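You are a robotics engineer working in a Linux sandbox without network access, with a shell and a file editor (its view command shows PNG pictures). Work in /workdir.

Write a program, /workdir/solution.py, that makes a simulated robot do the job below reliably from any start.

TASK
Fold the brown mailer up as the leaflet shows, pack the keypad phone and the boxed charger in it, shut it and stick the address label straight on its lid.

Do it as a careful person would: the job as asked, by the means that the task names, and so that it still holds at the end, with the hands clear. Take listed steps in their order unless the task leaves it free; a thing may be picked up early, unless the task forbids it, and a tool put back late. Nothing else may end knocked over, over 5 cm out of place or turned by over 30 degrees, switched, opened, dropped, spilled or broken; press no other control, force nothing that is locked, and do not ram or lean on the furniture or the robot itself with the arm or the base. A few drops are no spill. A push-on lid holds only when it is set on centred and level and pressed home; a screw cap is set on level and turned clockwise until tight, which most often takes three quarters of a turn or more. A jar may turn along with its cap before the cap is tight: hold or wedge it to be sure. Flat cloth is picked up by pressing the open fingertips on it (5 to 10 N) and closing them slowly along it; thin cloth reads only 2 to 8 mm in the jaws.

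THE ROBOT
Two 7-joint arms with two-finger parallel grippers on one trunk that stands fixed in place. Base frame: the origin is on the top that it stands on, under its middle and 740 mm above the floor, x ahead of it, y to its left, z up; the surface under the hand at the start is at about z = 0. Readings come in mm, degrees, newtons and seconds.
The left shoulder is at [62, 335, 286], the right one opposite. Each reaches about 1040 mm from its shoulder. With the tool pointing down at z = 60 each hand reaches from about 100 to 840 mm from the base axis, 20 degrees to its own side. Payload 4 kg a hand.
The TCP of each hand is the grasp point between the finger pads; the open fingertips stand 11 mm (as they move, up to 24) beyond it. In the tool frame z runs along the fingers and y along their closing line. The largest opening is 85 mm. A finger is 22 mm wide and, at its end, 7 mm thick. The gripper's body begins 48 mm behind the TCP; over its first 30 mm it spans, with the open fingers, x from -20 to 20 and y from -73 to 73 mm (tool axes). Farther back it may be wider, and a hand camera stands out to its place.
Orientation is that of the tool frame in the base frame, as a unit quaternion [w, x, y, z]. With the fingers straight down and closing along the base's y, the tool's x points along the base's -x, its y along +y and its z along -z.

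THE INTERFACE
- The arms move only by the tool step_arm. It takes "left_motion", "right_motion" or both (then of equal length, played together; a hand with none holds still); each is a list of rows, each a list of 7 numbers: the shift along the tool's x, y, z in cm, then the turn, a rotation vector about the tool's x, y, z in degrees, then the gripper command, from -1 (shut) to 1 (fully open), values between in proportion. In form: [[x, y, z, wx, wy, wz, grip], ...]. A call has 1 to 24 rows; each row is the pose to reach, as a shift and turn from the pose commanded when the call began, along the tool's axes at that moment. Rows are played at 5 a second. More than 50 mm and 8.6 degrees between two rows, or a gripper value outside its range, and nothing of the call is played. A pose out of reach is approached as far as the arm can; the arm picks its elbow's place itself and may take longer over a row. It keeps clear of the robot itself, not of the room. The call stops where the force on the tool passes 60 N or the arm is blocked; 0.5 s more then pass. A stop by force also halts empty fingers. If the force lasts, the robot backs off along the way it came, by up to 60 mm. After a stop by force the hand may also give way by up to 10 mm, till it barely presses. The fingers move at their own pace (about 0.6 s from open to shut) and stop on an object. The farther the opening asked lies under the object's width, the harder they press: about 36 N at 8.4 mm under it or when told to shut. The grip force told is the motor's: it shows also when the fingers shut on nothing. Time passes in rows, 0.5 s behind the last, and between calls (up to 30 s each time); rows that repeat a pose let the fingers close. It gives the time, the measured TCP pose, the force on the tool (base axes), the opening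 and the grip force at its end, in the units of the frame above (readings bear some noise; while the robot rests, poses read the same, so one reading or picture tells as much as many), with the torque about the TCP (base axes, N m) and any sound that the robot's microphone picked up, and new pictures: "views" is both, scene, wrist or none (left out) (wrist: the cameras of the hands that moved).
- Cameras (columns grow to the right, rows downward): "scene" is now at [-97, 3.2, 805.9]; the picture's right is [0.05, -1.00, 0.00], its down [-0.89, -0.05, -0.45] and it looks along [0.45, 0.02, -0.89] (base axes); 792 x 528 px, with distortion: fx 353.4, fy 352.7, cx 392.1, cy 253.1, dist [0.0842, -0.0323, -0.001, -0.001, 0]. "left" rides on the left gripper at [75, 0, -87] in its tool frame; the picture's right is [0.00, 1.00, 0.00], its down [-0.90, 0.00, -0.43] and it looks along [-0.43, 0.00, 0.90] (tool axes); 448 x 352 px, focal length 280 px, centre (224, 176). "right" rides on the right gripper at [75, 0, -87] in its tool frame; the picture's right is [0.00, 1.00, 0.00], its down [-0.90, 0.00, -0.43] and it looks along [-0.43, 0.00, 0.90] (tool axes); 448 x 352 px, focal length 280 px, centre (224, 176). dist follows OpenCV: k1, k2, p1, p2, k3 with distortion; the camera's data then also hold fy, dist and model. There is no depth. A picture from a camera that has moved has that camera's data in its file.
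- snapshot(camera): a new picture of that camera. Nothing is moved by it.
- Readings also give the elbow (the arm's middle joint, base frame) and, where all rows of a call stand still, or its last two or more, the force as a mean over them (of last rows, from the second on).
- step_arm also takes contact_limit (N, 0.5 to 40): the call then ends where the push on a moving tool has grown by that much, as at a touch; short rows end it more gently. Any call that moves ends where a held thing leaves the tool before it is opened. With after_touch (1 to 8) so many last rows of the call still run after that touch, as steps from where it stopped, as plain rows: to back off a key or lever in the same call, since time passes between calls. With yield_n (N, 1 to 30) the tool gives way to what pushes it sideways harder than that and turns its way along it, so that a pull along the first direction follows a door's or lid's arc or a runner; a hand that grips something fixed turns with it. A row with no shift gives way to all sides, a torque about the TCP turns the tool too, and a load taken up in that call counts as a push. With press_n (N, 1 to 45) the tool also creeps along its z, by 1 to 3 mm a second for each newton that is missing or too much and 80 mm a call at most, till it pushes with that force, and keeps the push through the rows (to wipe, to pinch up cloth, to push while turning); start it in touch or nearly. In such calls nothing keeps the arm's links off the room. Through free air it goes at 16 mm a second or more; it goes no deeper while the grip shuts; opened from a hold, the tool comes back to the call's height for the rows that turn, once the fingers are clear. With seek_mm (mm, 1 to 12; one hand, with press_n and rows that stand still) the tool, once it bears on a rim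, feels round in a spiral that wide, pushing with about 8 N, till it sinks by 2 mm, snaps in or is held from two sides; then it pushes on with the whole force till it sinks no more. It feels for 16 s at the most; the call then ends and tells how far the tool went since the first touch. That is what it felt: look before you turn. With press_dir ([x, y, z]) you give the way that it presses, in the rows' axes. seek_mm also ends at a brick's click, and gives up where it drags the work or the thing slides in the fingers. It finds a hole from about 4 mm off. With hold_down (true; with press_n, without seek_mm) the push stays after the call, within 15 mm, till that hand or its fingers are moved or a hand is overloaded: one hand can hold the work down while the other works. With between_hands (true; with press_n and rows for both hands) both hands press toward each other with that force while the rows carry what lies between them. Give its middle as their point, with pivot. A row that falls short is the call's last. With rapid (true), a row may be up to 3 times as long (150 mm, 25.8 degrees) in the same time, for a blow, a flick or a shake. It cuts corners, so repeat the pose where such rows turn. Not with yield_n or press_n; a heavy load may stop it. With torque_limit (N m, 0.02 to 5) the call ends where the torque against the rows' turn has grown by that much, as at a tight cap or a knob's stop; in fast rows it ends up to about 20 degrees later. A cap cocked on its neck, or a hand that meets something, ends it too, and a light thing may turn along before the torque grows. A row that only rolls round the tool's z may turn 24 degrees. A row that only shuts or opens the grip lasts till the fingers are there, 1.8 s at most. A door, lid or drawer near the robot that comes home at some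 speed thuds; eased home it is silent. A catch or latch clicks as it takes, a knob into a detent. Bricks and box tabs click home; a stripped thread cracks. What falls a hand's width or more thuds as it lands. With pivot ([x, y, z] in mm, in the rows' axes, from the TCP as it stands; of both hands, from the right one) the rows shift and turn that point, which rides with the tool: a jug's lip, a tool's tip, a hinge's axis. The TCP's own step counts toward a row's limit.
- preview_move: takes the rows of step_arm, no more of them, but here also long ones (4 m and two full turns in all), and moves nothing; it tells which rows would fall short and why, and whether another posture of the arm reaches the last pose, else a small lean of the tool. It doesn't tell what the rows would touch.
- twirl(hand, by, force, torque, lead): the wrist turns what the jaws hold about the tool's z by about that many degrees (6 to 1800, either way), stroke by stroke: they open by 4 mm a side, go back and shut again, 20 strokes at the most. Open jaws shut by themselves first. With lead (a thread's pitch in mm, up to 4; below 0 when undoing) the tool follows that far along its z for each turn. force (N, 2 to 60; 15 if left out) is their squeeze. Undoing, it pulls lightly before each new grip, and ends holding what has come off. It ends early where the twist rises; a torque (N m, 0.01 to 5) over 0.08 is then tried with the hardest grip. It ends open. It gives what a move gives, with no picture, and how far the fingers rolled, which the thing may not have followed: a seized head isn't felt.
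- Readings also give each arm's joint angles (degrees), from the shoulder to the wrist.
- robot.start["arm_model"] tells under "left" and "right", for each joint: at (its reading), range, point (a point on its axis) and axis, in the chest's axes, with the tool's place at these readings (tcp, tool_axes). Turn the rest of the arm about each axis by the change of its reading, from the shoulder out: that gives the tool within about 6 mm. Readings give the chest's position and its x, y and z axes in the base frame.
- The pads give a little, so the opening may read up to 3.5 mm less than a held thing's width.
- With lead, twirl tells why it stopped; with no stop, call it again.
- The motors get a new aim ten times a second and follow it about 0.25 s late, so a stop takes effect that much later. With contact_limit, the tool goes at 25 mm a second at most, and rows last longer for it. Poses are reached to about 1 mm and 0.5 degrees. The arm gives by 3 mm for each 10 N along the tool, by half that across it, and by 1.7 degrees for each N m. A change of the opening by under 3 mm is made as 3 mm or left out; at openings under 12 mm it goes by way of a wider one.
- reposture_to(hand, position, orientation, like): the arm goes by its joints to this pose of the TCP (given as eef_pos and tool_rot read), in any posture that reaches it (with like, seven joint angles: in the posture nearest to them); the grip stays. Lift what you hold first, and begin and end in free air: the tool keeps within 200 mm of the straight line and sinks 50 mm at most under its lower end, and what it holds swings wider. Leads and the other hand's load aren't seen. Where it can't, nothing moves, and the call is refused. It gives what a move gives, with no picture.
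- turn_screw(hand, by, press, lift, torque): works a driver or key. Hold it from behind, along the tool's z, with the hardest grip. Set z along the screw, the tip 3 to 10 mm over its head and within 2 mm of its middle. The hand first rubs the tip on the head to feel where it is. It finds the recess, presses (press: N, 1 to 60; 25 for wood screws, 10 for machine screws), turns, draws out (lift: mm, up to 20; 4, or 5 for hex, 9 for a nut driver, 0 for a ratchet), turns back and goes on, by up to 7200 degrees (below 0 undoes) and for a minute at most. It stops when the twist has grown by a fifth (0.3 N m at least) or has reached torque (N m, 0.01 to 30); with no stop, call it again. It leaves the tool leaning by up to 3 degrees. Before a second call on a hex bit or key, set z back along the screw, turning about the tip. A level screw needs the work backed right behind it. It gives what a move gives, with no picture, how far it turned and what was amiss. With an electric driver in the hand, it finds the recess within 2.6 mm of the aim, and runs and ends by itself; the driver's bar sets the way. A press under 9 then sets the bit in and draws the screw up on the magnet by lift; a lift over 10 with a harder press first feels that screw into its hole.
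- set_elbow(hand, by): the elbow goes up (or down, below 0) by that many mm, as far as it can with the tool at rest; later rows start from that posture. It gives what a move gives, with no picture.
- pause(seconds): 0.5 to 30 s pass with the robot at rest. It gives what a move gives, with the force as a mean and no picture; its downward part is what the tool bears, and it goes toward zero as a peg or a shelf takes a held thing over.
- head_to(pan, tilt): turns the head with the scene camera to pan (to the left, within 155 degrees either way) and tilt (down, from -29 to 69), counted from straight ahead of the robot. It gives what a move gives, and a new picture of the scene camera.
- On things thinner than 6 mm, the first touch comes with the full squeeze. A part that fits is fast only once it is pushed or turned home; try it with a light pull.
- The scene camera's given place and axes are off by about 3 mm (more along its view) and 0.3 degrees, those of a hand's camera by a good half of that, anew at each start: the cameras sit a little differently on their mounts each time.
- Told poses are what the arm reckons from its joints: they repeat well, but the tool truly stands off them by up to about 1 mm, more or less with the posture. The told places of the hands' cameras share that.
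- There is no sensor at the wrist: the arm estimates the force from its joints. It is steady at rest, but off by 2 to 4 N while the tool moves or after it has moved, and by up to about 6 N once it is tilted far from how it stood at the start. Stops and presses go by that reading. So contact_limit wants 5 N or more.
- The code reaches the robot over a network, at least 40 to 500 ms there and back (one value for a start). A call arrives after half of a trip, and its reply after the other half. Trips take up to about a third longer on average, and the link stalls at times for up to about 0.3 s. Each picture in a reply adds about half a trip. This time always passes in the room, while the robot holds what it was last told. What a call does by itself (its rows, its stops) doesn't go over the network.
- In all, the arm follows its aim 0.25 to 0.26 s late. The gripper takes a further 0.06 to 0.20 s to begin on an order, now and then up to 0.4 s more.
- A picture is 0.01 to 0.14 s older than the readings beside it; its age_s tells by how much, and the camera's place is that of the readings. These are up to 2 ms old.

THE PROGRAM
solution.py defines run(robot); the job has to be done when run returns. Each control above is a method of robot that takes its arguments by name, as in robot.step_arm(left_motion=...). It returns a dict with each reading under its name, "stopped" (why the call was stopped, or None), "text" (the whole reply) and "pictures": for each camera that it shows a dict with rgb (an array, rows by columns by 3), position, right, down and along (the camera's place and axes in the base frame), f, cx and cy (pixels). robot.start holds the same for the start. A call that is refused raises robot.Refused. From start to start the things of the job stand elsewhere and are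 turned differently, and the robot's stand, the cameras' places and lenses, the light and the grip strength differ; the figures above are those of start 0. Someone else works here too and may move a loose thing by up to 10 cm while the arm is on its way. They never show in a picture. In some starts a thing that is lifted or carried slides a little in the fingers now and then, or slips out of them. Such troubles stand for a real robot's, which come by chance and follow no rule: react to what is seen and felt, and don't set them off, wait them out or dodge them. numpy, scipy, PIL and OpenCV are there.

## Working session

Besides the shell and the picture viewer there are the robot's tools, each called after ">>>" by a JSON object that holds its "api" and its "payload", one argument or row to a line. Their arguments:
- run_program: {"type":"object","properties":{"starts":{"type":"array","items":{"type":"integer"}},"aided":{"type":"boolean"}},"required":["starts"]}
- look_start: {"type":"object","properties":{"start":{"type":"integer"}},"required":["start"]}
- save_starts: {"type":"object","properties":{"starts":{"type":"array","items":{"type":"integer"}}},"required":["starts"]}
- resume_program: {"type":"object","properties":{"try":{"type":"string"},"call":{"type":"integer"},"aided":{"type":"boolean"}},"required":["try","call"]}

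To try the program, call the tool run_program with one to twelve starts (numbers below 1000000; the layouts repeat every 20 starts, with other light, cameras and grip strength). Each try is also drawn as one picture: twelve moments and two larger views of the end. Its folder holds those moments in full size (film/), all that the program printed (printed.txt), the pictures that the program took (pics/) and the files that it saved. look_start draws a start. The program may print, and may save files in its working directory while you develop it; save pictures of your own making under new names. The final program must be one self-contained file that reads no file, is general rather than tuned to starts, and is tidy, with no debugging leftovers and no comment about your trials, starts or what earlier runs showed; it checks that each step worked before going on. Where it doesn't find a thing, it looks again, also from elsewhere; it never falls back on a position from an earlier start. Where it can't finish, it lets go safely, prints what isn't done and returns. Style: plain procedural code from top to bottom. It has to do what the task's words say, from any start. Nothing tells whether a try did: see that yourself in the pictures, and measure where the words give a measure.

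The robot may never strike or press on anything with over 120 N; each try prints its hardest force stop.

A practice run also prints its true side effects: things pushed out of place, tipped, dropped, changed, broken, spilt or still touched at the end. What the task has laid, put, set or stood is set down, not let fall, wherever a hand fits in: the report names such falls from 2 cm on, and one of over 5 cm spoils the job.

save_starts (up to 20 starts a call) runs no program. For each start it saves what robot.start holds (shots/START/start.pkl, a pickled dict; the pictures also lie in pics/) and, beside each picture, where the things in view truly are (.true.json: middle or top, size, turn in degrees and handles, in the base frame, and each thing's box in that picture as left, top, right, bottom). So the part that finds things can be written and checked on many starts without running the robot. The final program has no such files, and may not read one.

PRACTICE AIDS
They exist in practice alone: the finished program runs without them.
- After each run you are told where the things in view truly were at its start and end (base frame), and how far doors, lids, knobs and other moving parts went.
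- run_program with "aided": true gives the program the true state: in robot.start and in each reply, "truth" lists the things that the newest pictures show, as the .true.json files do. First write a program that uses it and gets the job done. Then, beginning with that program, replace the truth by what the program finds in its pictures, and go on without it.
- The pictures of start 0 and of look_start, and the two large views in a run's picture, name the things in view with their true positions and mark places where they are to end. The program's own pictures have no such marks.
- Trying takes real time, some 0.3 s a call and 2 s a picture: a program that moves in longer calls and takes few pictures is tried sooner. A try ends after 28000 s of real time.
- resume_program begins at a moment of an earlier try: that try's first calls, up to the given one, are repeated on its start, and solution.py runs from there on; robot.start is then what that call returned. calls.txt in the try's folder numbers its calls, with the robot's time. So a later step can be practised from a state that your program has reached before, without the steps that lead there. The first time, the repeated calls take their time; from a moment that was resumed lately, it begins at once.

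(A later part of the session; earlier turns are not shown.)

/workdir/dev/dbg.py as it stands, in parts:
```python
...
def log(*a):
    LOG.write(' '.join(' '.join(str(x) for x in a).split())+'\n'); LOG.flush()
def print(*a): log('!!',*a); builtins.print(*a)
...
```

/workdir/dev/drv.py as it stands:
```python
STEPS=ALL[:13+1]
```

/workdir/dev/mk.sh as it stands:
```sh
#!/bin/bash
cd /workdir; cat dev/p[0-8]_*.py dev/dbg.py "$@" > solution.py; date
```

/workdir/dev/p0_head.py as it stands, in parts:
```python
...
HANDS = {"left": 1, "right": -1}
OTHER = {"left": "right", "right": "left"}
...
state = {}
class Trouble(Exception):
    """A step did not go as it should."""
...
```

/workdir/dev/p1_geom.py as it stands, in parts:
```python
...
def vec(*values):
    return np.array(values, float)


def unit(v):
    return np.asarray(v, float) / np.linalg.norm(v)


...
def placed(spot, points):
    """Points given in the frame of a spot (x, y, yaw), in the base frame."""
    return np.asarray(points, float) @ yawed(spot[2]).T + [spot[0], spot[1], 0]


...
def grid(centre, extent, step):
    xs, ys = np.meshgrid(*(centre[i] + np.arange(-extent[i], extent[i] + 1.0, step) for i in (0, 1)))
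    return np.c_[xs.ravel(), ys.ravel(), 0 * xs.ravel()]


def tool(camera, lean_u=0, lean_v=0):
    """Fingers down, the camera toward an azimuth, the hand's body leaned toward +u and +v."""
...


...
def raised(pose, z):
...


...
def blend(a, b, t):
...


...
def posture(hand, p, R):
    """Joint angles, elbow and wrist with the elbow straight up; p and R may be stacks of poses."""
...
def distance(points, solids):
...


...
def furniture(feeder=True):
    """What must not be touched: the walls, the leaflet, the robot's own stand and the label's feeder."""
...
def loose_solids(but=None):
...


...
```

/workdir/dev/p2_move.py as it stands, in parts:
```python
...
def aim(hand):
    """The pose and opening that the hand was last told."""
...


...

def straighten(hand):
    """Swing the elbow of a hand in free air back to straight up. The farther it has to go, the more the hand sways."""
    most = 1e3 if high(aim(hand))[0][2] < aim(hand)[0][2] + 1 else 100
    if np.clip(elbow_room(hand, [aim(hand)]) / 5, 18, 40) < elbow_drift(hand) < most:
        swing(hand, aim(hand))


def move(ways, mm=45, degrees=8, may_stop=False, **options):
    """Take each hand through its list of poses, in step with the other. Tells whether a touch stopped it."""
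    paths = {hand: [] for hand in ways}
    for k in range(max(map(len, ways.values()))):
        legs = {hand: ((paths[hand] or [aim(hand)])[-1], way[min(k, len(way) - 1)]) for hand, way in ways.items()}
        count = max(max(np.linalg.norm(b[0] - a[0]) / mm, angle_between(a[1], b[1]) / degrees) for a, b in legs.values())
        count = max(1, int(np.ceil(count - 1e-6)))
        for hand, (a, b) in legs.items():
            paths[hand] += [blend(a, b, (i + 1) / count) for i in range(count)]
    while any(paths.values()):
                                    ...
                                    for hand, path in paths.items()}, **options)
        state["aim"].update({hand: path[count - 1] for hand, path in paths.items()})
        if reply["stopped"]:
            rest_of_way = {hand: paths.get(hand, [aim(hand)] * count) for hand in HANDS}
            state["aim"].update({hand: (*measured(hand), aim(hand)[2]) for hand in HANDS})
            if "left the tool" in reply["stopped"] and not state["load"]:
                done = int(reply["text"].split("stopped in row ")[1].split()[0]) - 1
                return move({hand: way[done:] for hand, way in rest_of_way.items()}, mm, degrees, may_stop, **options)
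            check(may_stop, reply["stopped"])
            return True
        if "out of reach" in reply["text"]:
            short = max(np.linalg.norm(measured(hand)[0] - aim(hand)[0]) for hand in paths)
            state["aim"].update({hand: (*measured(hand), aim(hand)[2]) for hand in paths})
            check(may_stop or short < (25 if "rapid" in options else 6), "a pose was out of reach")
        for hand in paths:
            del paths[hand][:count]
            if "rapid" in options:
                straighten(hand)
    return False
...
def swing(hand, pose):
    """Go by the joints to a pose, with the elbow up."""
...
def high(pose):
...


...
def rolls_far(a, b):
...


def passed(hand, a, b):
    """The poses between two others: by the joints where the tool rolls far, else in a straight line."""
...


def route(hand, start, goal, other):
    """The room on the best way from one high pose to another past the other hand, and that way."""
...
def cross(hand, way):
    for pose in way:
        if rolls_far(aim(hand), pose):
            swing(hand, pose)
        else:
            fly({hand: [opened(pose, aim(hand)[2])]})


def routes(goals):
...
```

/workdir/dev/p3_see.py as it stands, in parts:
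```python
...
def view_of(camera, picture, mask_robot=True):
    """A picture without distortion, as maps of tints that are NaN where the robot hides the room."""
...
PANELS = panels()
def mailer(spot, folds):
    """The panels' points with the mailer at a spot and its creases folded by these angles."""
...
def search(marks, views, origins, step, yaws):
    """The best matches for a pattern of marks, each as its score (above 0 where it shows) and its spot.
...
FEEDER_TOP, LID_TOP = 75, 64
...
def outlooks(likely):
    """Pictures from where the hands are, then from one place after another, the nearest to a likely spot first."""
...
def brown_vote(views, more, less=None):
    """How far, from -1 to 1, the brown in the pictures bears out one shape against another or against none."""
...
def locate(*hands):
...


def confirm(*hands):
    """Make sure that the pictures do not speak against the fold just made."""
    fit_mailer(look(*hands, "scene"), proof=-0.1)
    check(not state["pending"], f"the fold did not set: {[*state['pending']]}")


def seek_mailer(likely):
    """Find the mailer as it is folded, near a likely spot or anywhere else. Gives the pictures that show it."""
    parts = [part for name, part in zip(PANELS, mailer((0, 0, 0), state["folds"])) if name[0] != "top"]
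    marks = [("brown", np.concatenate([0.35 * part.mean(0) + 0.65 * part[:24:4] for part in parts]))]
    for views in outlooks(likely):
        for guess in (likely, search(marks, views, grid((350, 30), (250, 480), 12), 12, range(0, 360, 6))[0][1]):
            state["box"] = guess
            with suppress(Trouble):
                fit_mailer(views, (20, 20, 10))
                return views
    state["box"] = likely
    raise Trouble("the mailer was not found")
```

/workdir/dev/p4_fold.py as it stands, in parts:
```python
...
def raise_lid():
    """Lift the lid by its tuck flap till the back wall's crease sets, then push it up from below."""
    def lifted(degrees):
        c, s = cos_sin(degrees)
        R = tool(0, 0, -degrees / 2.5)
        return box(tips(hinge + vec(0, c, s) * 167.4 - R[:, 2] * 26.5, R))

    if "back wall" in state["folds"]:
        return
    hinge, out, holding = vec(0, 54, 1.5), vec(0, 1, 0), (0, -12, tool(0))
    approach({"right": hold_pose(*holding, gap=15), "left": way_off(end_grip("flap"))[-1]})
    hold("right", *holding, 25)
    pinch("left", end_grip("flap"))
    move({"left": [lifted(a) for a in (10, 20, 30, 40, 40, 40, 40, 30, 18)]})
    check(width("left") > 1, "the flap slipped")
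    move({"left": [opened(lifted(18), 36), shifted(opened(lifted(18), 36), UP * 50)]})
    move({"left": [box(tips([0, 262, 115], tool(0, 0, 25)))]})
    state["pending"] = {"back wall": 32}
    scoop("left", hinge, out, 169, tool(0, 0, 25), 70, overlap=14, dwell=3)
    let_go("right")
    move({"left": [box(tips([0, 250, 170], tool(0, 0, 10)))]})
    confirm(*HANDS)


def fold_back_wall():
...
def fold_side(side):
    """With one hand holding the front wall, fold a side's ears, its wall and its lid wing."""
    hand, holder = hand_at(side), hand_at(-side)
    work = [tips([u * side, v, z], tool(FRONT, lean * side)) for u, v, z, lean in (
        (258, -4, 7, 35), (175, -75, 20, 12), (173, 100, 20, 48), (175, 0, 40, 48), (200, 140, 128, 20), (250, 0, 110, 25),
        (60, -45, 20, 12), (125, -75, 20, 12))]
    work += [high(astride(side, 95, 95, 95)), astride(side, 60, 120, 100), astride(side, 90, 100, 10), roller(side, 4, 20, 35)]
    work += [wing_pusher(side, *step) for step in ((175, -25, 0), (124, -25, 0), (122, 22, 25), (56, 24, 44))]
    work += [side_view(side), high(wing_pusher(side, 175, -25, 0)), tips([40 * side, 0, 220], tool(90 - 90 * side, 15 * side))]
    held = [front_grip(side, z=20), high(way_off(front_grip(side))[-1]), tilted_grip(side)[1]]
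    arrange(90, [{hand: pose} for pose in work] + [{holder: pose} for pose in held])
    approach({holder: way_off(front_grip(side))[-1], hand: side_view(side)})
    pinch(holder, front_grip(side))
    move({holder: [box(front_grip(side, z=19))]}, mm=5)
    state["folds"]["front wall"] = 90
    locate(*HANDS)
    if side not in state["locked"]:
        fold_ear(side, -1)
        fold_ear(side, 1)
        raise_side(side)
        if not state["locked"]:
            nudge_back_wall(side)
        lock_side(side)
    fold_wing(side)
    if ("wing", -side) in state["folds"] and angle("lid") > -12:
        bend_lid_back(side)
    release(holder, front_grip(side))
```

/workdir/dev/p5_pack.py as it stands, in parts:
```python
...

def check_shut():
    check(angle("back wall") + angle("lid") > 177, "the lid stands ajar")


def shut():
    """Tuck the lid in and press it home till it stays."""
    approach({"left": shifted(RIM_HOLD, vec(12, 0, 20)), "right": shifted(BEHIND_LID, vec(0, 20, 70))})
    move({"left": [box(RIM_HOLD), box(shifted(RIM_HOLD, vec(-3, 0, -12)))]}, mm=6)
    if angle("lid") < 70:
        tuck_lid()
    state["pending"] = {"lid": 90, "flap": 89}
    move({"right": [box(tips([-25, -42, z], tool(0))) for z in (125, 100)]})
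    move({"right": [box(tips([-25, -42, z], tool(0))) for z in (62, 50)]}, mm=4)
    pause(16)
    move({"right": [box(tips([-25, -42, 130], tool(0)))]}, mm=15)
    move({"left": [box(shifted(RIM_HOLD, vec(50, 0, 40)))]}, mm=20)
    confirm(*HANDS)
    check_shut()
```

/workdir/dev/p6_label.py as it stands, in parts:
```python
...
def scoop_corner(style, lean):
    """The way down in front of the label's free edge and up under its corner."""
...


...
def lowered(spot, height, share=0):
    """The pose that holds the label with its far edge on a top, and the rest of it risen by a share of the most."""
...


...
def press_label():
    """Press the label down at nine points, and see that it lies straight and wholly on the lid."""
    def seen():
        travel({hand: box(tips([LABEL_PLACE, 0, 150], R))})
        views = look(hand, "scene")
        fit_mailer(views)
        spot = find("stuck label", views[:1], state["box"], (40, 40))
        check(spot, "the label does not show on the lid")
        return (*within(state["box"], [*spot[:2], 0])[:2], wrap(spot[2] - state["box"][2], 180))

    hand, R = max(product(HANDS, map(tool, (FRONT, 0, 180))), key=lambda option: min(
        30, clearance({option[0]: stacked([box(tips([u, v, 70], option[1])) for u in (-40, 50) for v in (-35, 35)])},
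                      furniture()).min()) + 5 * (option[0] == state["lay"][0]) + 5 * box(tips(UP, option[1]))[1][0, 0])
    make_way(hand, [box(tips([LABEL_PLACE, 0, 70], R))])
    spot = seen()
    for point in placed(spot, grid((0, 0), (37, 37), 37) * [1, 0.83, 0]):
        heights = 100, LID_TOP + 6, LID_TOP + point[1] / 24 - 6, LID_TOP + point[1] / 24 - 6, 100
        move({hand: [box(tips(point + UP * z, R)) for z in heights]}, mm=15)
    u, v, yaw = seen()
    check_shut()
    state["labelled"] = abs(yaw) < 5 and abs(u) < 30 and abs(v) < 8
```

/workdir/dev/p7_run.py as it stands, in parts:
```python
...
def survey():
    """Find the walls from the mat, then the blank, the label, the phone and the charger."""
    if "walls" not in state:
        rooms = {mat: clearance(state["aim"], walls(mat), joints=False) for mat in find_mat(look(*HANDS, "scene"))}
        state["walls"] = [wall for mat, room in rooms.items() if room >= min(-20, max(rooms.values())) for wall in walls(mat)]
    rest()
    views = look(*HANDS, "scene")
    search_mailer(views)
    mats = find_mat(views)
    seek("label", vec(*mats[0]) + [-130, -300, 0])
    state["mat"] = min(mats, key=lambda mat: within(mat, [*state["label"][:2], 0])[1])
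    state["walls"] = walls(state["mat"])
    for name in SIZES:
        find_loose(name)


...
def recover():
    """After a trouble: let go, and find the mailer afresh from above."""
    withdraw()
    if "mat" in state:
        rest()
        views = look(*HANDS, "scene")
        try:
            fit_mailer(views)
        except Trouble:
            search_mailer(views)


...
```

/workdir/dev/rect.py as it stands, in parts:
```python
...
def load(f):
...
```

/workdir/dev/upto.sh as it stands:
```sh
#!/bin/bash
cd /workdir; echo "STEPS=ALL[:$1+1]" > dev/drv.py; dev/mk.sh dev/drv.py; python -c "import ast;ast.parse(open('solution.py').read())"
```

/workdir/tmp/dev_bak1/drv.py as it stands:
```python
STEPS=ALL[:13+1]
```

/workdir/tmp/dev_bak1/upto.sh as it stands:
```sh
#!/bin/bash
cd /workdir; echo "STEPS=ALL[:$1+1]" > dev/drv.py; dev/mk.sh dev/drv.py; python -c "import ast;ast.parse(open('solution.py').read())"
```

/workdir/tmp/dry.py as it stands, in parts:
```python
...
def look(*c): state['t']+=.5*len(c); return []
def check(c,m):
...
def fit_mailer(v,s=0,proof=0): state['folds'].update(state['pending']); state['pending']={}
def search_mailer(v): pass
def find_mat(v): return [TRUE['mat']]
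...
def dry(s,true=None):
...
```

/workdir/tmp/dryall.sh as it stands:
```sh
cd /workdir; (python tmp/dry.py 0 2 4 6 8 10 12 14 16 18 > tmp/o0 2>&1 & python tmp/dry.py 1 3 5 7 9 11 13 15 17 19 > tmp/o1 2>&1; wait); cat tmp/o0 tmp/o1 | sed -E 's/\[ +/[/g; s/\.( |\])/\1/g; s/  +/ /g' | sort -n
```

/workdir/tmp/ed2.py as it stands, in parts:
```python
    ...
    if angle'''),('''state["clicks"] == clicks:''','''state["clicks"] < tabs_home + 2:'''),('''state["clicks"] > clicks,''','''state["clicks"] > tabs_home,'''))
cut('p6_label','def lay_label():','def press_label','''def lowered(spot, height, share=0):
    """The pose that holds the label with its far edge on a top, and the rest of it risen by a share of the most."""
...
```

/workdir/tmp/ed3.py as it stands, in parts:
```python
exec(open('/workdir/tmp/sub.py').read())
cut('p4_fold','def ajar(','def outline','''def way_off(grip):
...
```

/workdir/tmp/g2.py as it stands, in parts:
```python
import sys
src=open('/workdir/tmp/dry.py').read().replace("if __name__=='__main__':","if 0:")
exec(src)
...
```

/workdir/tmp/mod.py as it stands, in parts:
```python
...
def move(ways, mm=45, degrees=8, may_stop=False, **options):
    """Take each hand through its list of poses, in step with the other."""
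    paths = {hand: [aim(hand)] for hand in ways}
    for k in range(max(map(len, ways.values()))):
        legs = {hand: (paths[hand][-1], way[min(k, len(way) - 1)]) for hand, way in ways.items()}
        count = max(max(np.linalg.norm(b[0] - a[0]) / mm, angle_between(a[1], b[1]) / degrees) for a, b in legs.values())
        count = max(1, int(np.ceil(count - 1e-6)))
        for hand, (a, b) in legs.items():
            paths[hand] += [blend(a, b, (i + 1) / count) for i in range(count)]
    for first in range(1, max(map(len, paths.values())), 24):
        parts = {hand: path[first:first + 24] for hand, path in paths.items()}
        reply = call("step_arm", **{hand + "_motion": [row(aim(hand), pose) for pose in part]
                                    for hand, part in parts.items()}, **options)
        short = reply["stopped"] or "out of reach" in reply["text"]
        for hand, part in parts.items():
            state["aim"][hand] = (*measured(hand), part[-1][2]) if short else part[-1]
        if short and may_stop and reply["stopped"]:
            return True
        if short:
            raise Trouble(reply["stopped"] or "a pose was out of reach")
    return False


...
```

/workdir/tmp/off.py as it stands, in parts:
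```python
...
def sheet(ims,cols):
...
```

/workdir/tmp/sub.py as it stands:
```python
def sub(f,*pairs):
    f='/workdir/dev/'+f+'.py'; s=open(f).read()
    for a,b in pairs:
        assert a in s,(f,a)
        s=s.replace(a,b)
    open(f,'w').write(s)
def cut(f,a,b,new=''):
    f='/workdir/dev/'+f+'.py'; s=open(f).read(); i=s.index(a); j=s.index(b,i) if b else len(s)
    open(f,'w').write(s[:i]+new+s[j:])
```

```bash
cd /workdir && python - <<'E'
exec(open('/workdir/tmp/sub.py').read())
sub('p2_move',('''in step with the other. Tells whether a touch stopped it."""''','''in step with the other."""'''),
('''            check(may_stop, reply["stopped"])
            return True
''','''            return check(may_stop, reply["stopped"])
'''),("                straighten(hand)\n    return False\n","                straighten(hand)\n"))
cut('p3_see','def seek_mailer(likely):',None,'''def seek_mailer(likely, turned):
    """Find the mailer as it is folded, turned by so much at most from a likely spot. Gives the pictures that show it."""
    parts = [part for name, part in zip(PANELS, mailer((0, 0, 0), state["folds"])) if name[0] != "top"]
    marks = [("brown", np.concatenate([0.35 * part.mean(0) + 0.65 * part[:24:4] for part in parts]))]
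    yaws = range(round(likely[2]) - turned, round(likely[2]) + turned, 6)
    for views in outlooks(likely):
        state["box"] = search(marks, views, grid((350, 30), (252, 468), 12), 12, yaws)[0][1]
        with suppress(Trouble):
            fit_mailer(views, (20, 20, 10))
            return views
        state["box"] = likely
    raise Trouble("the mailer was not found")
''')
sub('p7_run',('''    views = look(*HANDS, "scene")
    search_mailer(views)
    mats = find_mat(views)
''','''    mats = find_mat(seek_mailer((350, 50, 0), 180))
'''),('''        views = look(*HANDS, "scene")
        try:
            fit_mailer(views)
        except Trouble:
            search_mailer(views)
''','''        try:
            locate(*HANDS)
        except Trouble:
            seek_mailer(state["box"], 60)
'''))
cut('p5_pack','def check_shut():','def shut():','''def check_shut(views):
    """Make sure that the pictures show no card where a raised lid or an untucked flap would be."""
    home, *ajar = (mailer(state["box"], {**state["folds"], "lid": lid, "flap": flap}) for lid, flap in ((90, 89), (76, 89), (85, 45)))
    check(max(brown_vote(views, shape, home) for shape in ajar) < 0.1, "the lid stands ajar")


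''')
sub('p5_pack',('''    confirm(*HANDS)
    check_shut()
''','''    confirm(*HANDS)
    check_shut(look(*HANDS, "scene"))
'''))
sub('p6_label',('''        fit_mailer(views)
''','''        fit_mailer(views)
        check_shut(views)
'''),("    u, v, yaw = seen()\n    check_shut()\n","    u, v, yaw = seen()\n"))
s=open('tmp/dry.py').read().replace("def search_mailer(v): pass","def seek_mailer(*v): return []\ndef check_shut(v): pass"); open('tmp/dry.py','w').write(s)
E
cat > tmp/t2.py <<'E'
exec(open('/workdir/tmp/off.py').read())
import sys
def ld(run,ns):
    V=[];P=[]
    for n in ns:
        r=pickle.load(gzip.open(f'{run}/look{n:03d}.pkl')); state.update({k:v for k,v in r.items() if k not in('pictures','truth')})
        (c,p),=r['pictures'].items(); V.append(view_of(c,p)); P.append(p)
    return V,P
if __name__=='__main__':
  for run in sorted(glob.glob('/workdir/runs/06[23]_*')):
    o=[]
    for l in open(run+'/log.txt'):
        m=re.match(r'L(\d+) (shut|seen) .* L(\d+)',l)
        if m:
            n=int(m[1]); V,P=ld(run,range(n-(2 if m[2]=='shut' else 1),n+1)); fit_mailer(V,proof=-.1)
            home,*ajar=(mailer(state["box"], {**state["folds"], "lid": lid, "flap": flap}) for lid, flap in ((90, 89), (76, 89), (85, 45)))
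            o.append(m[2][:2]+m[3]+':'+'/'.join(f'{brown_vote(V,s,home):.2f}' for s in ajar))
    print(run[-3:],*o)
E
python tmp/t2.py
```

```text
200 sh88:-0.98/-1.00 se87:-1.00/-1.00 se88:-1.00/-1.00
201 sh88:-0.99/-1.00 se87:-1.00/-1.00 se87:-1.00/-1.00
202 sh88:-1.00/-1.00 se88:-1.00/-1.00 se87:-1.00/-1.00
203 sh85:-0.91/-0.99 sh83:-0.73/-0.98 sh88:-0.98/-1.00
204
206
207 sh87:-0.95/-0.99 se87:-1.00/-1.00 se87:-1.00/-1.00
209 sh88:-0.98/-1.00 se88:-1.00/-1.00 se87:-1.00/-1.00
210 sh85:-0.92/-1.00 se87:-1.00/-1.00 se87:-1.00/-1.00
212 sh86:-0.94/-1.00 se86:-1.00/-1.00 se86:-1.00/-1.00
216
217
223
224 sh88:-0.99/-1.00 se86:-1.00/-1.00 se87:-1.00/-1.00
225 sh86:-0.99/-1.00 se87:-1.00/-1.00 se87:-1.00/-1.00
226 sh87:-0.98/-1.00 se87:-1.00/-1.00 se87:-1.00/-1.00
228 sh87:-0.97/-1.00 se86:-1.00/-1.00 se87:-1.00/-1.00
231 sh88:-0.99/-1.00 se88:-1.00/-1.00 se87:-1.00/-1.00
233 sh88:-0.99/-1.00 se88:-1.00/-1.00 se87:-1.00/-1.00
234 sh82:-0.97/-1.00 sh87:-0.79/-0.94 sh82:-0.98/-1.00 sh87:-0.79/-0.94 sh82:-0.98/-1.00
235 sh87:-0.99/-1.00 se87:-1.00/-1.00 se87:-1.00/-1.00
236 sh85:-1.00/-1.00 se85:-1.00/-1.00 se86:-1.00/-1.00
237 sh87:-0.99/-1.00 se88:-1.00/-1.00 se87:-1.00/-1.00
238 sh87:-0.99/-1.00 se87:-1.00/-1.00 se87:-1.00/-1.00
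```

```bash
cd /workdir && python - <<'E'
exec(open('/workdir/tmp/sub.py').read())
sub('p3_see',('''    """Make sure that the pictures do not speak against the fold just made."""
    fit_mailer(look(*hands, "scene"), proof=-0.1)
    check(not state["pending"], f"the fold did not set: {[*state['pending']]}")
''','''    """Make sure that new pictures do not speak against the fold just made, and give them."""
    views = look(*hands, "scene")
    fit_mailer(views, proof=-0.1)
    check(not state["pending"], f"the fold did not set: {[*state['pending']]}")
    return views
'''))
sub('p5_pack',('''    confirm(*HANDS)
    check_shut(look(*HANDS, "scene"))
''','''    check_shut(confirm(*HANDS))
'''))
E
cat > tmp/t3.py <<'E'
exec(open('/workdir/tmp/off.py').read())
for run in sorted(glob.glob('/workdir/runs/06[23]_*')):
    try: n,st=pickle.load(open(run+'/state12.pkl','rb'))
    except Exception: continue
    state.clear(); state.update(st); hand,style,lean,flip,laying=state['lay']; state['load']='label'
    a=high(raised(scoop_corner(style,lean)[-1],200)); b=high(lowered((*placed(state["box"], [8, 0, 0])[:2], state["box"][2]+flip),LID_TOP+30,1))
    room,way=route(hand,a,b,(vec(330,340*HANDS[OTHER[hand]],255),tool(0),0)); o=[]
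    for p,q in zip([a]+way,way):
        P=np.array([x[0] for x in passed(hand,p,q)]); d=unit(q[0]-p[0]); off=(P-p[0])-np.outer((P-p[0])@d,d)
        o.append(f"far{int(rolls_far(p,q))} dev{np.linalg.norm(off,axis=1).max():.0f} sink{min(p[0][2],q[0][2])-P[:,2].min():.0f} {posture(hand,*p[:2])[0].round()}>{posture(hand,*q[:2])[0].round()}")
    print(run[-3:],'found no way' in open(run+'/log.txt').read(),hand,*o)
E
python tmp/t3.py | sed -E 's/\[ +/[/g; s/\.( |\])/\1/g; s/  +/ /g'
```

```text
200 False right far0 dev0 sink-3 [148 25 0 135 20 75 -92]>[52 2 0 120 0 58 23] far0 dev0 sink0 [52 2 0 120 0 58 23]>[59 15 0 127 63 18 -21]
201 False right far0 dev0 sink0 [58 22 0 122 52 61 -14]>[66 52 0 59 24 96 5]
202 False right far1 dev64 sink-0 [-36 16 0 126 -52 51 16]>[49 48 0 60 -8 95 36]
207 False left far1 dev37 sink-0 [48 20 0 127 -78 40 5]>[4 20 0 121 -58 39 -31]
209 False right far0 dev0 sink0 [48 23 0 121 50 62 -14]>[65 48 0 67 29 87 13]
210 False right far0 dev0 sink-0 [-55 37 0 119 -18 89 31]>[3 30 0 131 -93 59 1]
212 False right far0 dev0 sink0 [29 15 0 127 52 52 7]>[67 49 0 64 25 93 6]
224 False right far0 dev0 sink0 [-56 28 0 125 -42 74 22]>[13 24 0 129 -93 40 -10]
225 False right far0 dev0 sink-0 [-26 33 0 134 -43 76 29]>[-21 35 0 120 -72 70 8]
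226 True right far1 dev225 sink-0 [-103 17 0 124 -31 68 38]>[51 51 0 55 -6 98 41]
228 False right far0 dev0 sink0 [-57 29 0 122 -31 79 27]>[13 23 0 131 -94 40 -8]
231 False right far1 dev71 sink-0 [-43 17 0 124 -50 53 17]>[48 47 0 63 -8 93 36]
233 False right far1 dev63 sink25 [47 34 0 129 55 75 -24]>[21 5 0 117 0 58 -21] far1 dev67 sink13 [21 5 0 117 0 58 -21]>[2 38 0 114 -66 74 -63]
235 False right far0 dev0 sink-0 [-49 33 0 123 -23 84 18]>[8 30 0 130 -97 57 0]
236 False left far0 dev0 sink-0 [52 30 0 134 -120 54 13]>[1 30 0 132 -92 60 1]
237 False right far1 dev143 sink0 [-69 15 0 124 -46 52 34]>[38 50 0 59 -18 96 55]
238 True right far1 dev154 sink13 [-99 26 0 133 -36 73 65]>[47 50 0 55 -4 99 45]
```

```bash
cd /workdir && python - <<'E'
exec(open('/workdir/tmp/sub.py').read())
sub('p2_move',('''        if rolls_far(aim(hand), pose):
            swing(hand, pose)
''','''        if rolls_far(aim(hand), pose):
            halfway = passed(hand, aim(hand), pose)[6]
            if np.linalg.norm(halfway[0] - blend(aim(hand), pose, 0.5)[0]) > 100:
                swing(hand, halfway)
            swing(hand, pose)
'''))
E
timeout 575 bash tmp/dryall.sh > tmp/dryall.out 2>&1 & sleep 570; cat tmp/o0 tmp/o1 | wc -l
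```

```text
11
```

```bash
cd /workdir; sleep 15; pgrep -af dry.py; cat tmp/o0 tmp/o1 | sed -E 's/\[ +/[/g; s/\.( |\])/\1/g; s/  +/ /g' | sort -n; cat > tmp/dryall.sh <<'E'
cd /workdir; A=(); B=(); i=0; for s in ${@:-0 1 2 3 4 5 6 7 8 9 10 11 12 13 14 15 16 17 18 19}; do if ((i++%2)); then A+=($s); else B+=($s); fi; done
export OMP_NUM_THREADS=1 OPENBLAS_NUM_THREADS=1
(python tmp/dry.py ${A[@]} > tmp/o0 2>&1 & python tmp/dry.py ${B[@]} > tmp/o1 2>&1; wait); cat tmp/o0 tmp/o1 | sed -E 's/\[ +/[/g; s/\.( |\])/\1/g; s/  +/ /g' | sort -n
E
```

```text
0 t853 cpu99 S[350 210 0]l27:p-3 Ppl[430 640 150]g46 Pcl[570 500 150]g52 S[380 135 100]l11:P12 S[290 315 100]l15:P15 S[380 15 80]l24:P27 S[365 45 90]l4:P28 lay right [1, 180, 15] 55 180 30 | slide:lP-4 release:lP-4 let_down:rj-15 press_label:rh6
1 t811 cpu90 S[425 -60 0]r25:F-10 Pcl[330 600 30]g53 S[440 90 90]l19:F25 S[365 225 100]l10:F39 Ppl[450 580 270]g40 S[350 15 80]l15:F83 lay right [-1, 180, 30] 35 180 20 | >rest:lj-41 raise_side:rF7 fold_ear:lP7
2 t866 cpu101 S[380 15 10]r17:P15 Ppr[390 420 60]g44 S[500 -15 120]l20:F19 S[380 165 100]l13:F19 Ppl[410 520 30]g38 Pcl[290 560 300]g36 S[290 -60 70]l16:P44 S[395 0 90]l8:P94 lay right [1, 0, 15] 35 0 20 | >rest:lj-29 fold_side:rj6 release:rj6
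3 t854 cpu98 S[335 -135 -10]l19:F9 S[485 -75 120]l25:b18 Pcl[370 500 180]g60 S[440 -240 100]r12:F28 S[440 -255 100]r2:F46 S[380 -75 90]r13:F27 Ppl[370 380 330]g43 lay right [1, 0, 30] 35 0 20 | >rest:rj-20 raise_end:lh6 >fold_back_wall:lj5 slide:lj3 fold_ear:rF-8 raise_side:lP7 >fold_wing:lj1 fold_wing:lj-1
4 t829 cpu99 S[395 0 10]r13:F36 S[485 -30 110]l19:F25 S[365 195 100]l16:F32 Ppl[330 520 0]g82 Pcl[450 540 270]g42 S[290 -60 70]l18:F91 S[425 0 90]l10:F94 lay right [1, 0, 45] 35 180 20 | >rest:lj-11 fold_side:rj6 release:rj6
5 t790 cpu87 S[395 60 0]r18:P11 S[455 165 100]l20:F14 S[485 -15 90]l13:P23 S[455 -150 90]l10:F31 Ppl[210 640 150]g59 lay right [1, 0, 60] 25 180 30 | >fold_side:lj3
6 t823 cpu97 S[425 -285 0]r20:P9 Pcl[430 340 180]g52 S[500 -315 100]r13:F18 S[425 -195 100]r10:P39 S[335 -255 80]r7:P27 S[395 0 90]l18:P56 lay right [1, 0, 15] 35 0 20 | >rest:rj-13 raise_lid:lh2 >slide:lj-8
7 t787 cpu88 S[365 -30 -10]r18:b13 Ppl[430 580 90]g56 S[440 225 100]l24:P19 S[320 240 110]l9:P23 S[440 90 80]r11:P38 lay left [-1, 180, 30] 35 180 20 | >slide:rj-6
8 t815 cpu96 S[425 -90 0]l20:P17 Ppl[330 540 150]g37 S[500 -30 110]l23:F22 S[485 -225 100]r14:F28 S[350 15 80]r17:F25 S[410 15 90]l5:P69 lay right [1, 0, 60] 35 180 20 | >rest:lj-1 >pick:lp-2 pick:lp4
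9 t842 cpu105 S[350 -135 -10]l7:P8 S[380 105 100]l20:F16 Ppl[410 440 150]g49 Pcl[590 -20 270]g35 S[335 255 100]r11:L53 Ppl[450 420 90]g46 S[305 -90 70]l24:L57 S[395 0 90]l7:F49 lay right [-1, 180, 30] 35 180 20 | >rest:rj-13 peel:rj6 >pick:lP4 >fold_side:rj-4 pick:lP4 >pack_charger:lP4
11 t827 cpu87 S[410 -180 0]r27:p-18 Pcl[410 440 120]g61 S[380 105 100]l26:F13 S[305 -90 70]l14:P56 S[395 0 90]l7:P67 Ppr[410 300 270]g30 lay right [1, 0, 15] 35 0 20 | >rest:lj-11 >rest:rj-2
```

```bash
cd /workdir; cat > tmp/dry3.py <<'E'
import sys
src=open('/workdir/tmp/dry.py').read().replace("if __name__=='__main__':","if 0:")
exec(src)
IMS=[]; _ps=plan_slide
def plan_slide(g,points,handle):
    r=_ps(g,points,handle); sp=[state['box'],*r[2]]
    X,Y=np.meshgrid(np.arange(800,-100,-2.),np.arange(600,-600,-2.),indexing='ij'); d=distance(np.dstack([X,Y,0*X+3]),furniture()+loose_solids())
    im=np.dstack([np.where(d<0,90,255).astype(np.uint8)]*3).copy()
    for i,s in list(enumerate(sp))[::2]+[(len(sp),sp[-1])]:
        m=np.zeros(im.shape[:2],np.uint8)
        for part in mailer(s,state['folds']): cv2.fillConvexPoly(m,cv2.convexHull(np.int32(np.c_[600-part[:,1],800-part[:,0]]/2)),1)
        t=i/len(sp); cv2.drawContours(im,cv2.findContours(m,cv2.RETR_EXTERNAL,1)[0],-1,(255*(1-t),0,255*t),1+(i in(0,len(sp))))
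    print([round(distance(placed(s,points),furniture()).min()) for s in sp],[round(s[2]) for s in sp])
    IMS.append(im); return r
N=int(sys.argv[1]); STEPS=STEPS[:N+1]
for s in sys.argv[2:]:
    try: dry(int(s))
    except KeyError: print(s,OUT)
sheet(IMS,min(3,len(IMS)))
E
python tmp/dry3.py 2 0 1 11
```

```text
[-4, -1, 14, 38, 42, 33, 33, 33, 40, 43, 60, 60, 74, 80, 80, 67, 53, 40, 44, 49, 34, 28, 23, 25, 28, 23, 21] [-125, 230, 230, 240, 240, 240, 240, 240, 250, 250, 260, 260, 270, 270, 270, 280, 290, 300, 310, 310, 320, 330, 340, 350, 0, 0, 0]
0 ['S[350 210   0]l27:p-3', 'Ppl[430. 640. 150.]g46', 'Pcl[570. 500. 150.]g52']
[-15, 4, 19, 30, 41, 40, 61, 45, 36, 36, 38, 32, 34, 34, 36, 32, 31, 40, 46, 78, 35, 30, 28, 19, 23] [157, 160, 160, 160, 150, 140, 130, 120, 110, 100, 90, 80, 70, 70, 70, 60, 50, 40, 30, 20, 10, 0, 0, 0, 0]
1 ['S[425 -60   0]r25:F-10', 'Pcl[330. 600.  30.]g53']
[-21, -2, 13, 28, 34, 45, 41, 35, 32, 28, 32, 29, 30, 25, 21, 25, 28, 27, 26, 31, 31, 32, 43, 55, 31, 13, 16] [162, 160, 160, 160, 150, 140, 130, 120, 110, 100, 90, 80, 70, 70, 70, 70, 70, 70, 60, 60, 50, 40, 30, 20, 10, 0, 0]
11 ['S[ 410 -180    0]r27:p-18', 'Pcl[410. 440. 120.]g61']
```

View /workdir/tmp/a.png

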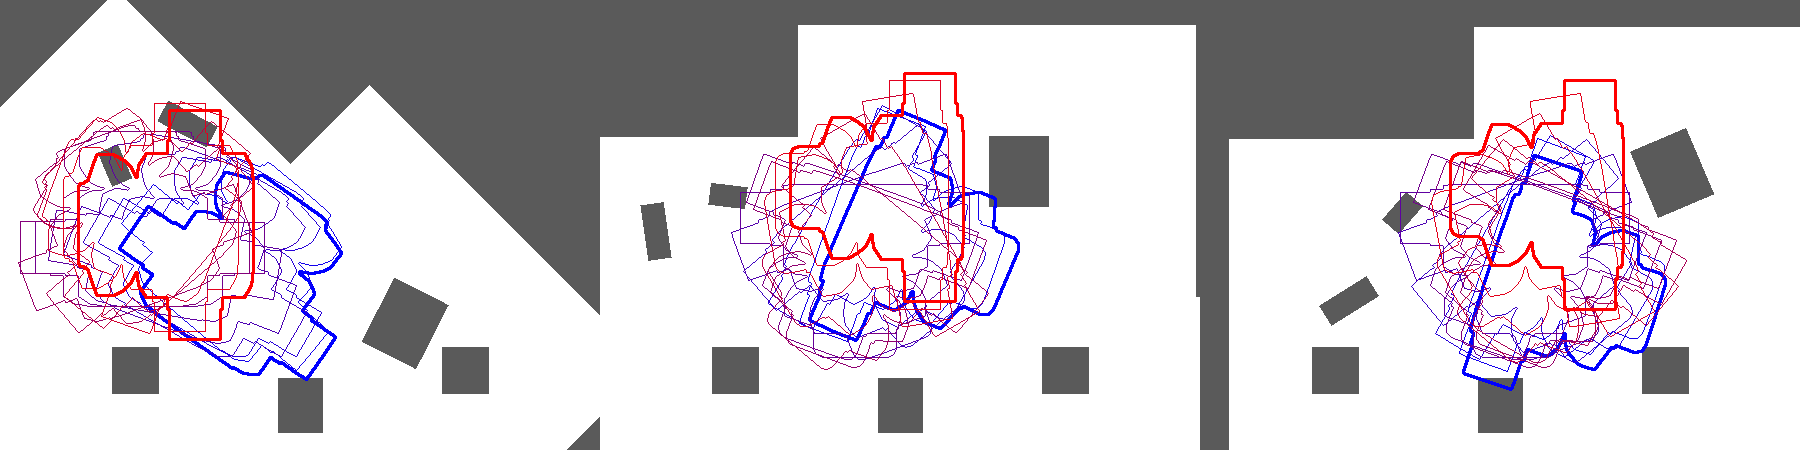

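```bash
cd /workdir && dev/upto.sh 13 && (bash tmp/dryall.sh 10 12 13 14 15 16 17 18 19 > tmp/dryall.out 2>&1 &)
```

```text
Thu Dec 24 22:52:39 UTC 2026
```

>>> {"api": "run_program", "payload": {
  "starts": [240,241,242,243,247,249,250,252,254,255,259,266],
  "aided": true
}}

```text
start 240: the program ran to its end; ended at 1126 s after 558 calls; force stops 0; side effects: none; picture: runs/064_start240/film.png
truly, at the start (base frame, mm): brown mailer middle [214.0, 145.0, 2.0], turned -125.0 degrees; keypad phone middle [553.0, 226.0, 8.0], turned -118.0 degrees; brown mailer inside top [218.0, 143.0, 3.0], turned -125.0 degrees; boxed charger middle [470.0, 371.0, 12.0], turned -157.0 degrees; address label middle [132.0, -198.0, 75.0], turned -117.0 degrees; brown mailer lid middle [352.0, 47.0, 2.0], turned to -0.0 degrees (shut 90.0, open 0.0); brown mailer tuck flap middle [418.0, 0.0, 2.0], turned to -0.0 degrees (shut 90.0, open 0.0); brown mailer left lid wing middle [416.0, 136.0, 2.0], turned to 0.0 degrees (shut 90.0, open 0.0); brown mailer back wall middle [284.0, 95.0, 2.0], turned to -0.0 degrees (shut 90.0, open 0.0); brown mailer right lid wing middle [289.0, -43.0, 2.0], turned to 0.0 degrees (shut 90.0, open 0.0); brown mailer left back ear middle [352.0, 193.0, 2.0], turned to 0.0 degrees (shut 90.0, open 0.0); brown mailer right back ear middle [214.0, 0.0, 2.0], turned to 0.0 degrees (shut 90.0, open 0.0); brown mailer left outer wall middle [290.0, 251.0, 2.0], turned to -0.0 degrees (shut 90.0, open 0.0); brown mailer right outer wall middle [139.0, 39.0, 2.0], turned to -0.0 degrees (shut 90.0, open 0.0); brown mailer left wall top middle [310.0, 279.0, 2.0], turned to 0.0 degrees (shut 90.0, open 0.0); brown mailer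 left inner wall middle [330.0, 307.0, 2.0], turned to 0.0 degrees (shut 90.0, open 0.0)
truly, at the end (base frame, mm): brown mailer middle [367.0, 50.0, 2.0], turned 92.0 degrees; address label middle [368.0, 56.0, 65.0], turned -88.0 degrees; brown mailer right wall top middle [364.0, 145.0, 64.0], turned to 92.9 degrees (shut 90.0, open 0.0); brown mailer right lid wing middle [364.0, 134.0, 40.0], turned to 97.3 degrees (shut 90.0, open 0.0); brown mailer right outer wall middle [364.0, 148.0, 33.0], turned to 89.6 degrees (shut 90.0, open 0.0); brown mailer right inner wall middle [364.0, 141.0, 33.0], turned to 86.5 degrees (shut 90.0, open 0.0); brown mailer lid middle [367.0, 50.0, 63.0], turned to 90.7 degrees (shut 90.0, open 0.0); brown mailer left wall top middle [370.0, -45.0, 65.0], turned to 84.7 degrees (shut 90.0, open 0.0); brown mailer left outer wall middle [370.0, -49.0, 33.0], turned to 89.6 degrees (shut 90.0, open 0.0); brown mailer tuck flap middle [418.0, 51.0, 33.0], turned to 89.0 degrees (shut 90.0, open 0.0); brown mailer front wall middle [421.0, 52.0, 33.0], turned to 89.2 degrees (shut 90.0, open 0.0); brown mailer left inner wall middle [370.0, -41.0, 34.0], turned to 94.7 degrees (shut 90.0, open 0.0); brown mailer left lid wing middle [369.0, -35.0, 40.0], turned to 95.3 degrees (shut 90.0, open 0.0); brown mailer back wall middle [314.0, 48.0, 33.0], turned to 91.2 degrees (shut 90.0, open 0.0); label feeder middle [165.0, -215.0, 38.0], turned -117.0 degrees; leaflet middle [746.0, 123.0, 133.0], turned -135.0 degrees
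truly, parts that move: brown mailer lid turns from 90 (shut) to 0 (open) degrees: -0 at the start, -51.3 to 91.4 on the way, 90.7 at the end; brown mailer tuck flap turns from 90 (shut) to 0 (open) degrees: -0 at the start, -0 to 140.4 on the way, 89 at the end; brown mailer left lid wing turns from 90 (shut) to 0 (open) degrees: 0 at the start, 0 to 163.9 on the way, 95.3 at the end; brown mailer back wall turns from 90 (shut) to 0 (open) degrees: -0 at the start, -0.1 to 152.9 on the way, 91.2 at the end; brown mailer right lid wing turns from 90 (shut) to 0 (open) degrees: 0 at the start, -0.3 to 166.5 on the way, 97.3 at the end; brown mailer left back ear turns from 90 (shut) to 0 (open) degrees: 0 at the start, -22.2 to 159.1 on the way, 89.5 at the end; brown mailer right back ear turns from 90 (shut) to 0 (open) degrees: 0 at the start, -46.9 to 161 on the way, 89.5 at the end; brown mailer left outer wall turns from 90 (shut) to 0 (open) degrees: -0 at the start, -0 to 90.4 on the way, 89.6 at the end
Done.

start 241: the program ran to its end; ended at 954 s after 538 calls; force stops 0; side effects: none; picture: runs/064_start241/film.png
truly, at the start (base frame, mm): brown mailer middle [349.0, 45.0, 2.0], turned 157.0 degrees; keypad phone middle [338.0, 489.0, 8.0], turned 8.0 degrees; brown mailer inside top [347.0, 42.0, 3.0], turned 157.0 degrees; boxed charger middle [409.0, 345.0, 12.0], turned 83.0 degrees; address label middle [433.0, -237.0, 75.0], turned -90.0 degrees; leaflet middle [641.0, 465.0, 133.0], turned -90.0 degrees; brown mailer left inner wall middle [532.0, -33.0, 2.0], turned to 0.0 degrees (shut 90.0, open 0.0); brown mailer left wall top middle [501.0, -19.0, 2.0], turned to 0.0 degrees (shut 90.0, open 0.0); label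 feeder middle [470.0, -237.0, 38.0], turned -90.0 degrees; brown mailer left outer wall middle [469.0, -6.0, 2.0], turned to -0.0 degrees (shut 90.0, open 0.0); brown mailer left back ear middle [425.0, -79.0, 2.0], turned to 0.0 degrees (shut 90.0, open 0.0); brown mailer left front ear middle [491.0, 76.0, 2.0], turned to -0.0 degrees (shut 90.0, open 0.0); brown mailer left lid wing middle [384.0, -154.0, 2.0], turned to 0.0 degrees (shut 90.0, open 0.0); brown mailer back wall middle [315.0, -33.0, 2.0], turned to -0.0 degrees (shut 90.0, open 0.0); brown mailer lid middle [282.0, -110.0, 2.0], turned to -0.0 degrees (shut 90.0, open 0.0); brown mailer front wall middle [382.0, 124.0, 2.0], turned to 0.0 degrees (shut 90.0, open 0.0)
truly, at the end (base frame, mm): address label middle [348.0, 24.0, 65.0], turned -99.0 degrees; brown mailer right wall top middle [364.0, 111.0, 65.0], turned to 89.5 degrees (shut 90.0, open 0.0); label feeder middle [470.0, -237.0, 38.0], turned -90.0 degrees; brown mailer left wall top middle [333.0, -77.0, 65.0], turned to 90.3 degrees (shut 90.0, open 0.0); brown mailer right outer wall middle [364.0, 115.0, 33.0], turned to 89.6 degrees (shut 90.0, open 0.0); brown mailer right inner wall middle [363.0, 108.0, 34.0], turned to 89.9 degrees (shut 90.0, open 0.0); brown mailer left outer wall middle [333.0, -80.0, 33.0], turned to 89.6 degrees (shut 90.0, open 0.0); brown mailer left lid wing middle [334.0, -66.0, 40.0], turned to 95.4 degrees (shut 90.0, open 0.0); brown mailer left inner wall middle [334.0, -73.0, 34.0], turned to 89.0 degrees (shut 90.0, open 0.0); brown mailer lid middle [348.0, 17.0, 63.0], turned to 90.7 degrees (shut 90.0, open 0.0); brown mailer back wall middle [296.0, 26.0, 33.0], turned to 91.2 degrees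 (shut 90.0, open 0.0); brown mailer front wall middle [402.0, 9.0, 33.0], turned to 89.2 degrees (shut 90.0, open 0.0); leaflet middle [641.0, 465.0, 133.0], turned -90.0 degrees
truly, parts that move: brown mailer left inner wall turns from 90 (shut) to 0 (open) degrees: 0 at the start, 0 to 109.2 on the way, 89 at the end; brown mailer left wall top turns from 90 (shut) to 0 (open) degrees: 0 at the start, 0 to 92.9 on the way, 90.3 at the end; brown mailer left outer wall turns from 90 (shut) to 0 (open) degrees: -0 at the start, -0 to 90.4 on the way, 89.6 at the end; brown mailer left back ear turns from 90 (shut) to 0 (open) degrees: 0 at the start, -46.8 to 159.5 on the way, 89.5 at the end; brown mailer left front ear turns from 90 (shut) to 0 (open) degrees: -0 at the start, -10.8 to 159.9 on the way, 89.5 at the end; brown mailer left lid wing turns from 90 (shut) to 0 (open) degrees: 0 at the start, 0 to 166 on the way, 95.4 at the end; brown mailer back wall turns from 90 (shut) to 0 (open) degrees: -0 at the start, -0.1 to 152.9 on the way, 91.2 at the end; brown mailer lid turns from 90 (shut) to 0 (open) degrees: -0 at the start, -51.9 to 91.5 on the way, 90.7 at the end
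Done.

start 242: the program ran to its end; ended at 719 s after 410 calls; force stops 0; side effects: none; picture: runs/064_start242/film.png
truly, at the start (base frame, mm): brown mailer middle [334.0, 13.0, 2.0], turned -115.0 degrees; keypad phone middle [135.0, 207.0, 8.0], turned -126.0 degrees; brown mailer inside top [337.0, 11.0, 3.0], turned -115.0 degrees; boxed charger middle [273.0, 341.0, 12.0], turned 20.0 degrees; address label middle [438.0, -312.0, 75.0], turned -64.0 degrees; leaflet middle [613.0, 396.0, 133.0], turned -93.0 degrees; brown mailer left inner wall middle [416.0, 194.0, 2.0], turned to 0.0 degrees (shut 90.0, open 0.0); brown mailer left wall top middle [402.0, 163.0, 2.0], turned to 0.0 degrees (shut 90.0, open 0.0); brown mailer left outer wall middle [388.0, 131.0, 2.0], turned to -0.0 degrees (shut 90.0, open 0.0); brown mailer left back ear middle [459.0, 86.0, 2.0], turned to 0.0 degrees (shut 90.0, open 0.0); brown mailer right lid wing middle [442.0, -158.0, 2.0], turned to 0.0 degrees (shut 90.0, open 0.0); brown mailer lid middle [488.0, -57.0, 2.0], turned to -0.0 degrees (shut 90.0, open 0.0); brown mailer right back ear middle [361.0, -130.0, 2.0], turned to 0.0 degrees (shut 90.0, open 0.0); brown mailer back wall middle [411.0, -23.0, 2.0], turned to -0.0 degrees (shut 90.0, open 0.0); brown mailer left front ear middle [306.0, 156.0, 2.0], turned to -0.0 degrees (shut 90.0, open 0.0); label feeder middle [471.0, -295.0, 38.0], turned -64.0 degrees
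truly, at the end (base frame, mm): brown mailer middle [368.0, 200.0, 2.0], turned 102.0 degrees; keypad phone middle [389.0, 541.0, 8.0], turned 0.0 degrees; brown mailer inside top [364.0, 200.0, 3.0], turned 102.0 degrees; boxed charger middle [251.0, -199.0, 12.0], turned 30.0 degrees; address label middle [438.0, -312.0, 75.0], turned -64.0 degrees; brown mailer right front ear middle [402.0, 328.0, 31.0], turned to -0.5 degrees (shut 90.0, open 0.0); brown mailer front wall middle [426.0, 212.0, 32.0], turned to 81.3 degrees (shut 90.0, open 0.0); brown mailer left lid wing middle [327.0, 80.0, 117.0], turned to 1.0 degrees (shut 90.0, open 0.0); brown mailer right lid wing middle [282.0, 295.0, 117.0], turned to 0.1 degrees (shut 90.0, open 0.0); brown mailer tuck flap middle [327.0, 192.0, 175.0], turned to 82.1 degrees (shut 90.0, open 0.0); brown mailer lid middle [304.0, 187.0, 116.0], turned to 0.4 degrees (shut 90.0, open 0.0); brown mailer right outer wall middle [342.0, 328.0, 2.0], turned to 0.0 degrees (shut 90.0, open 0.0); brown mailer back wall middle [312.0, 189.0, 33.0], turned to 84.4 degrees (shut 90.0, open 0.0); brown mailer right back ear middle [284.0, 304.0, 31.0], turned to -12.6 degrees (shut 90.0, open 0.0); brown mailer right wall top middle [335.0, 362.0, 2.0], turned to 0.0 degrees (shut 90.0, open 0.0); brown mailer left front ear middle [421.0, 115.0, 35.0], turned to 90.4 degrees (shut 90.0, open 0.0)
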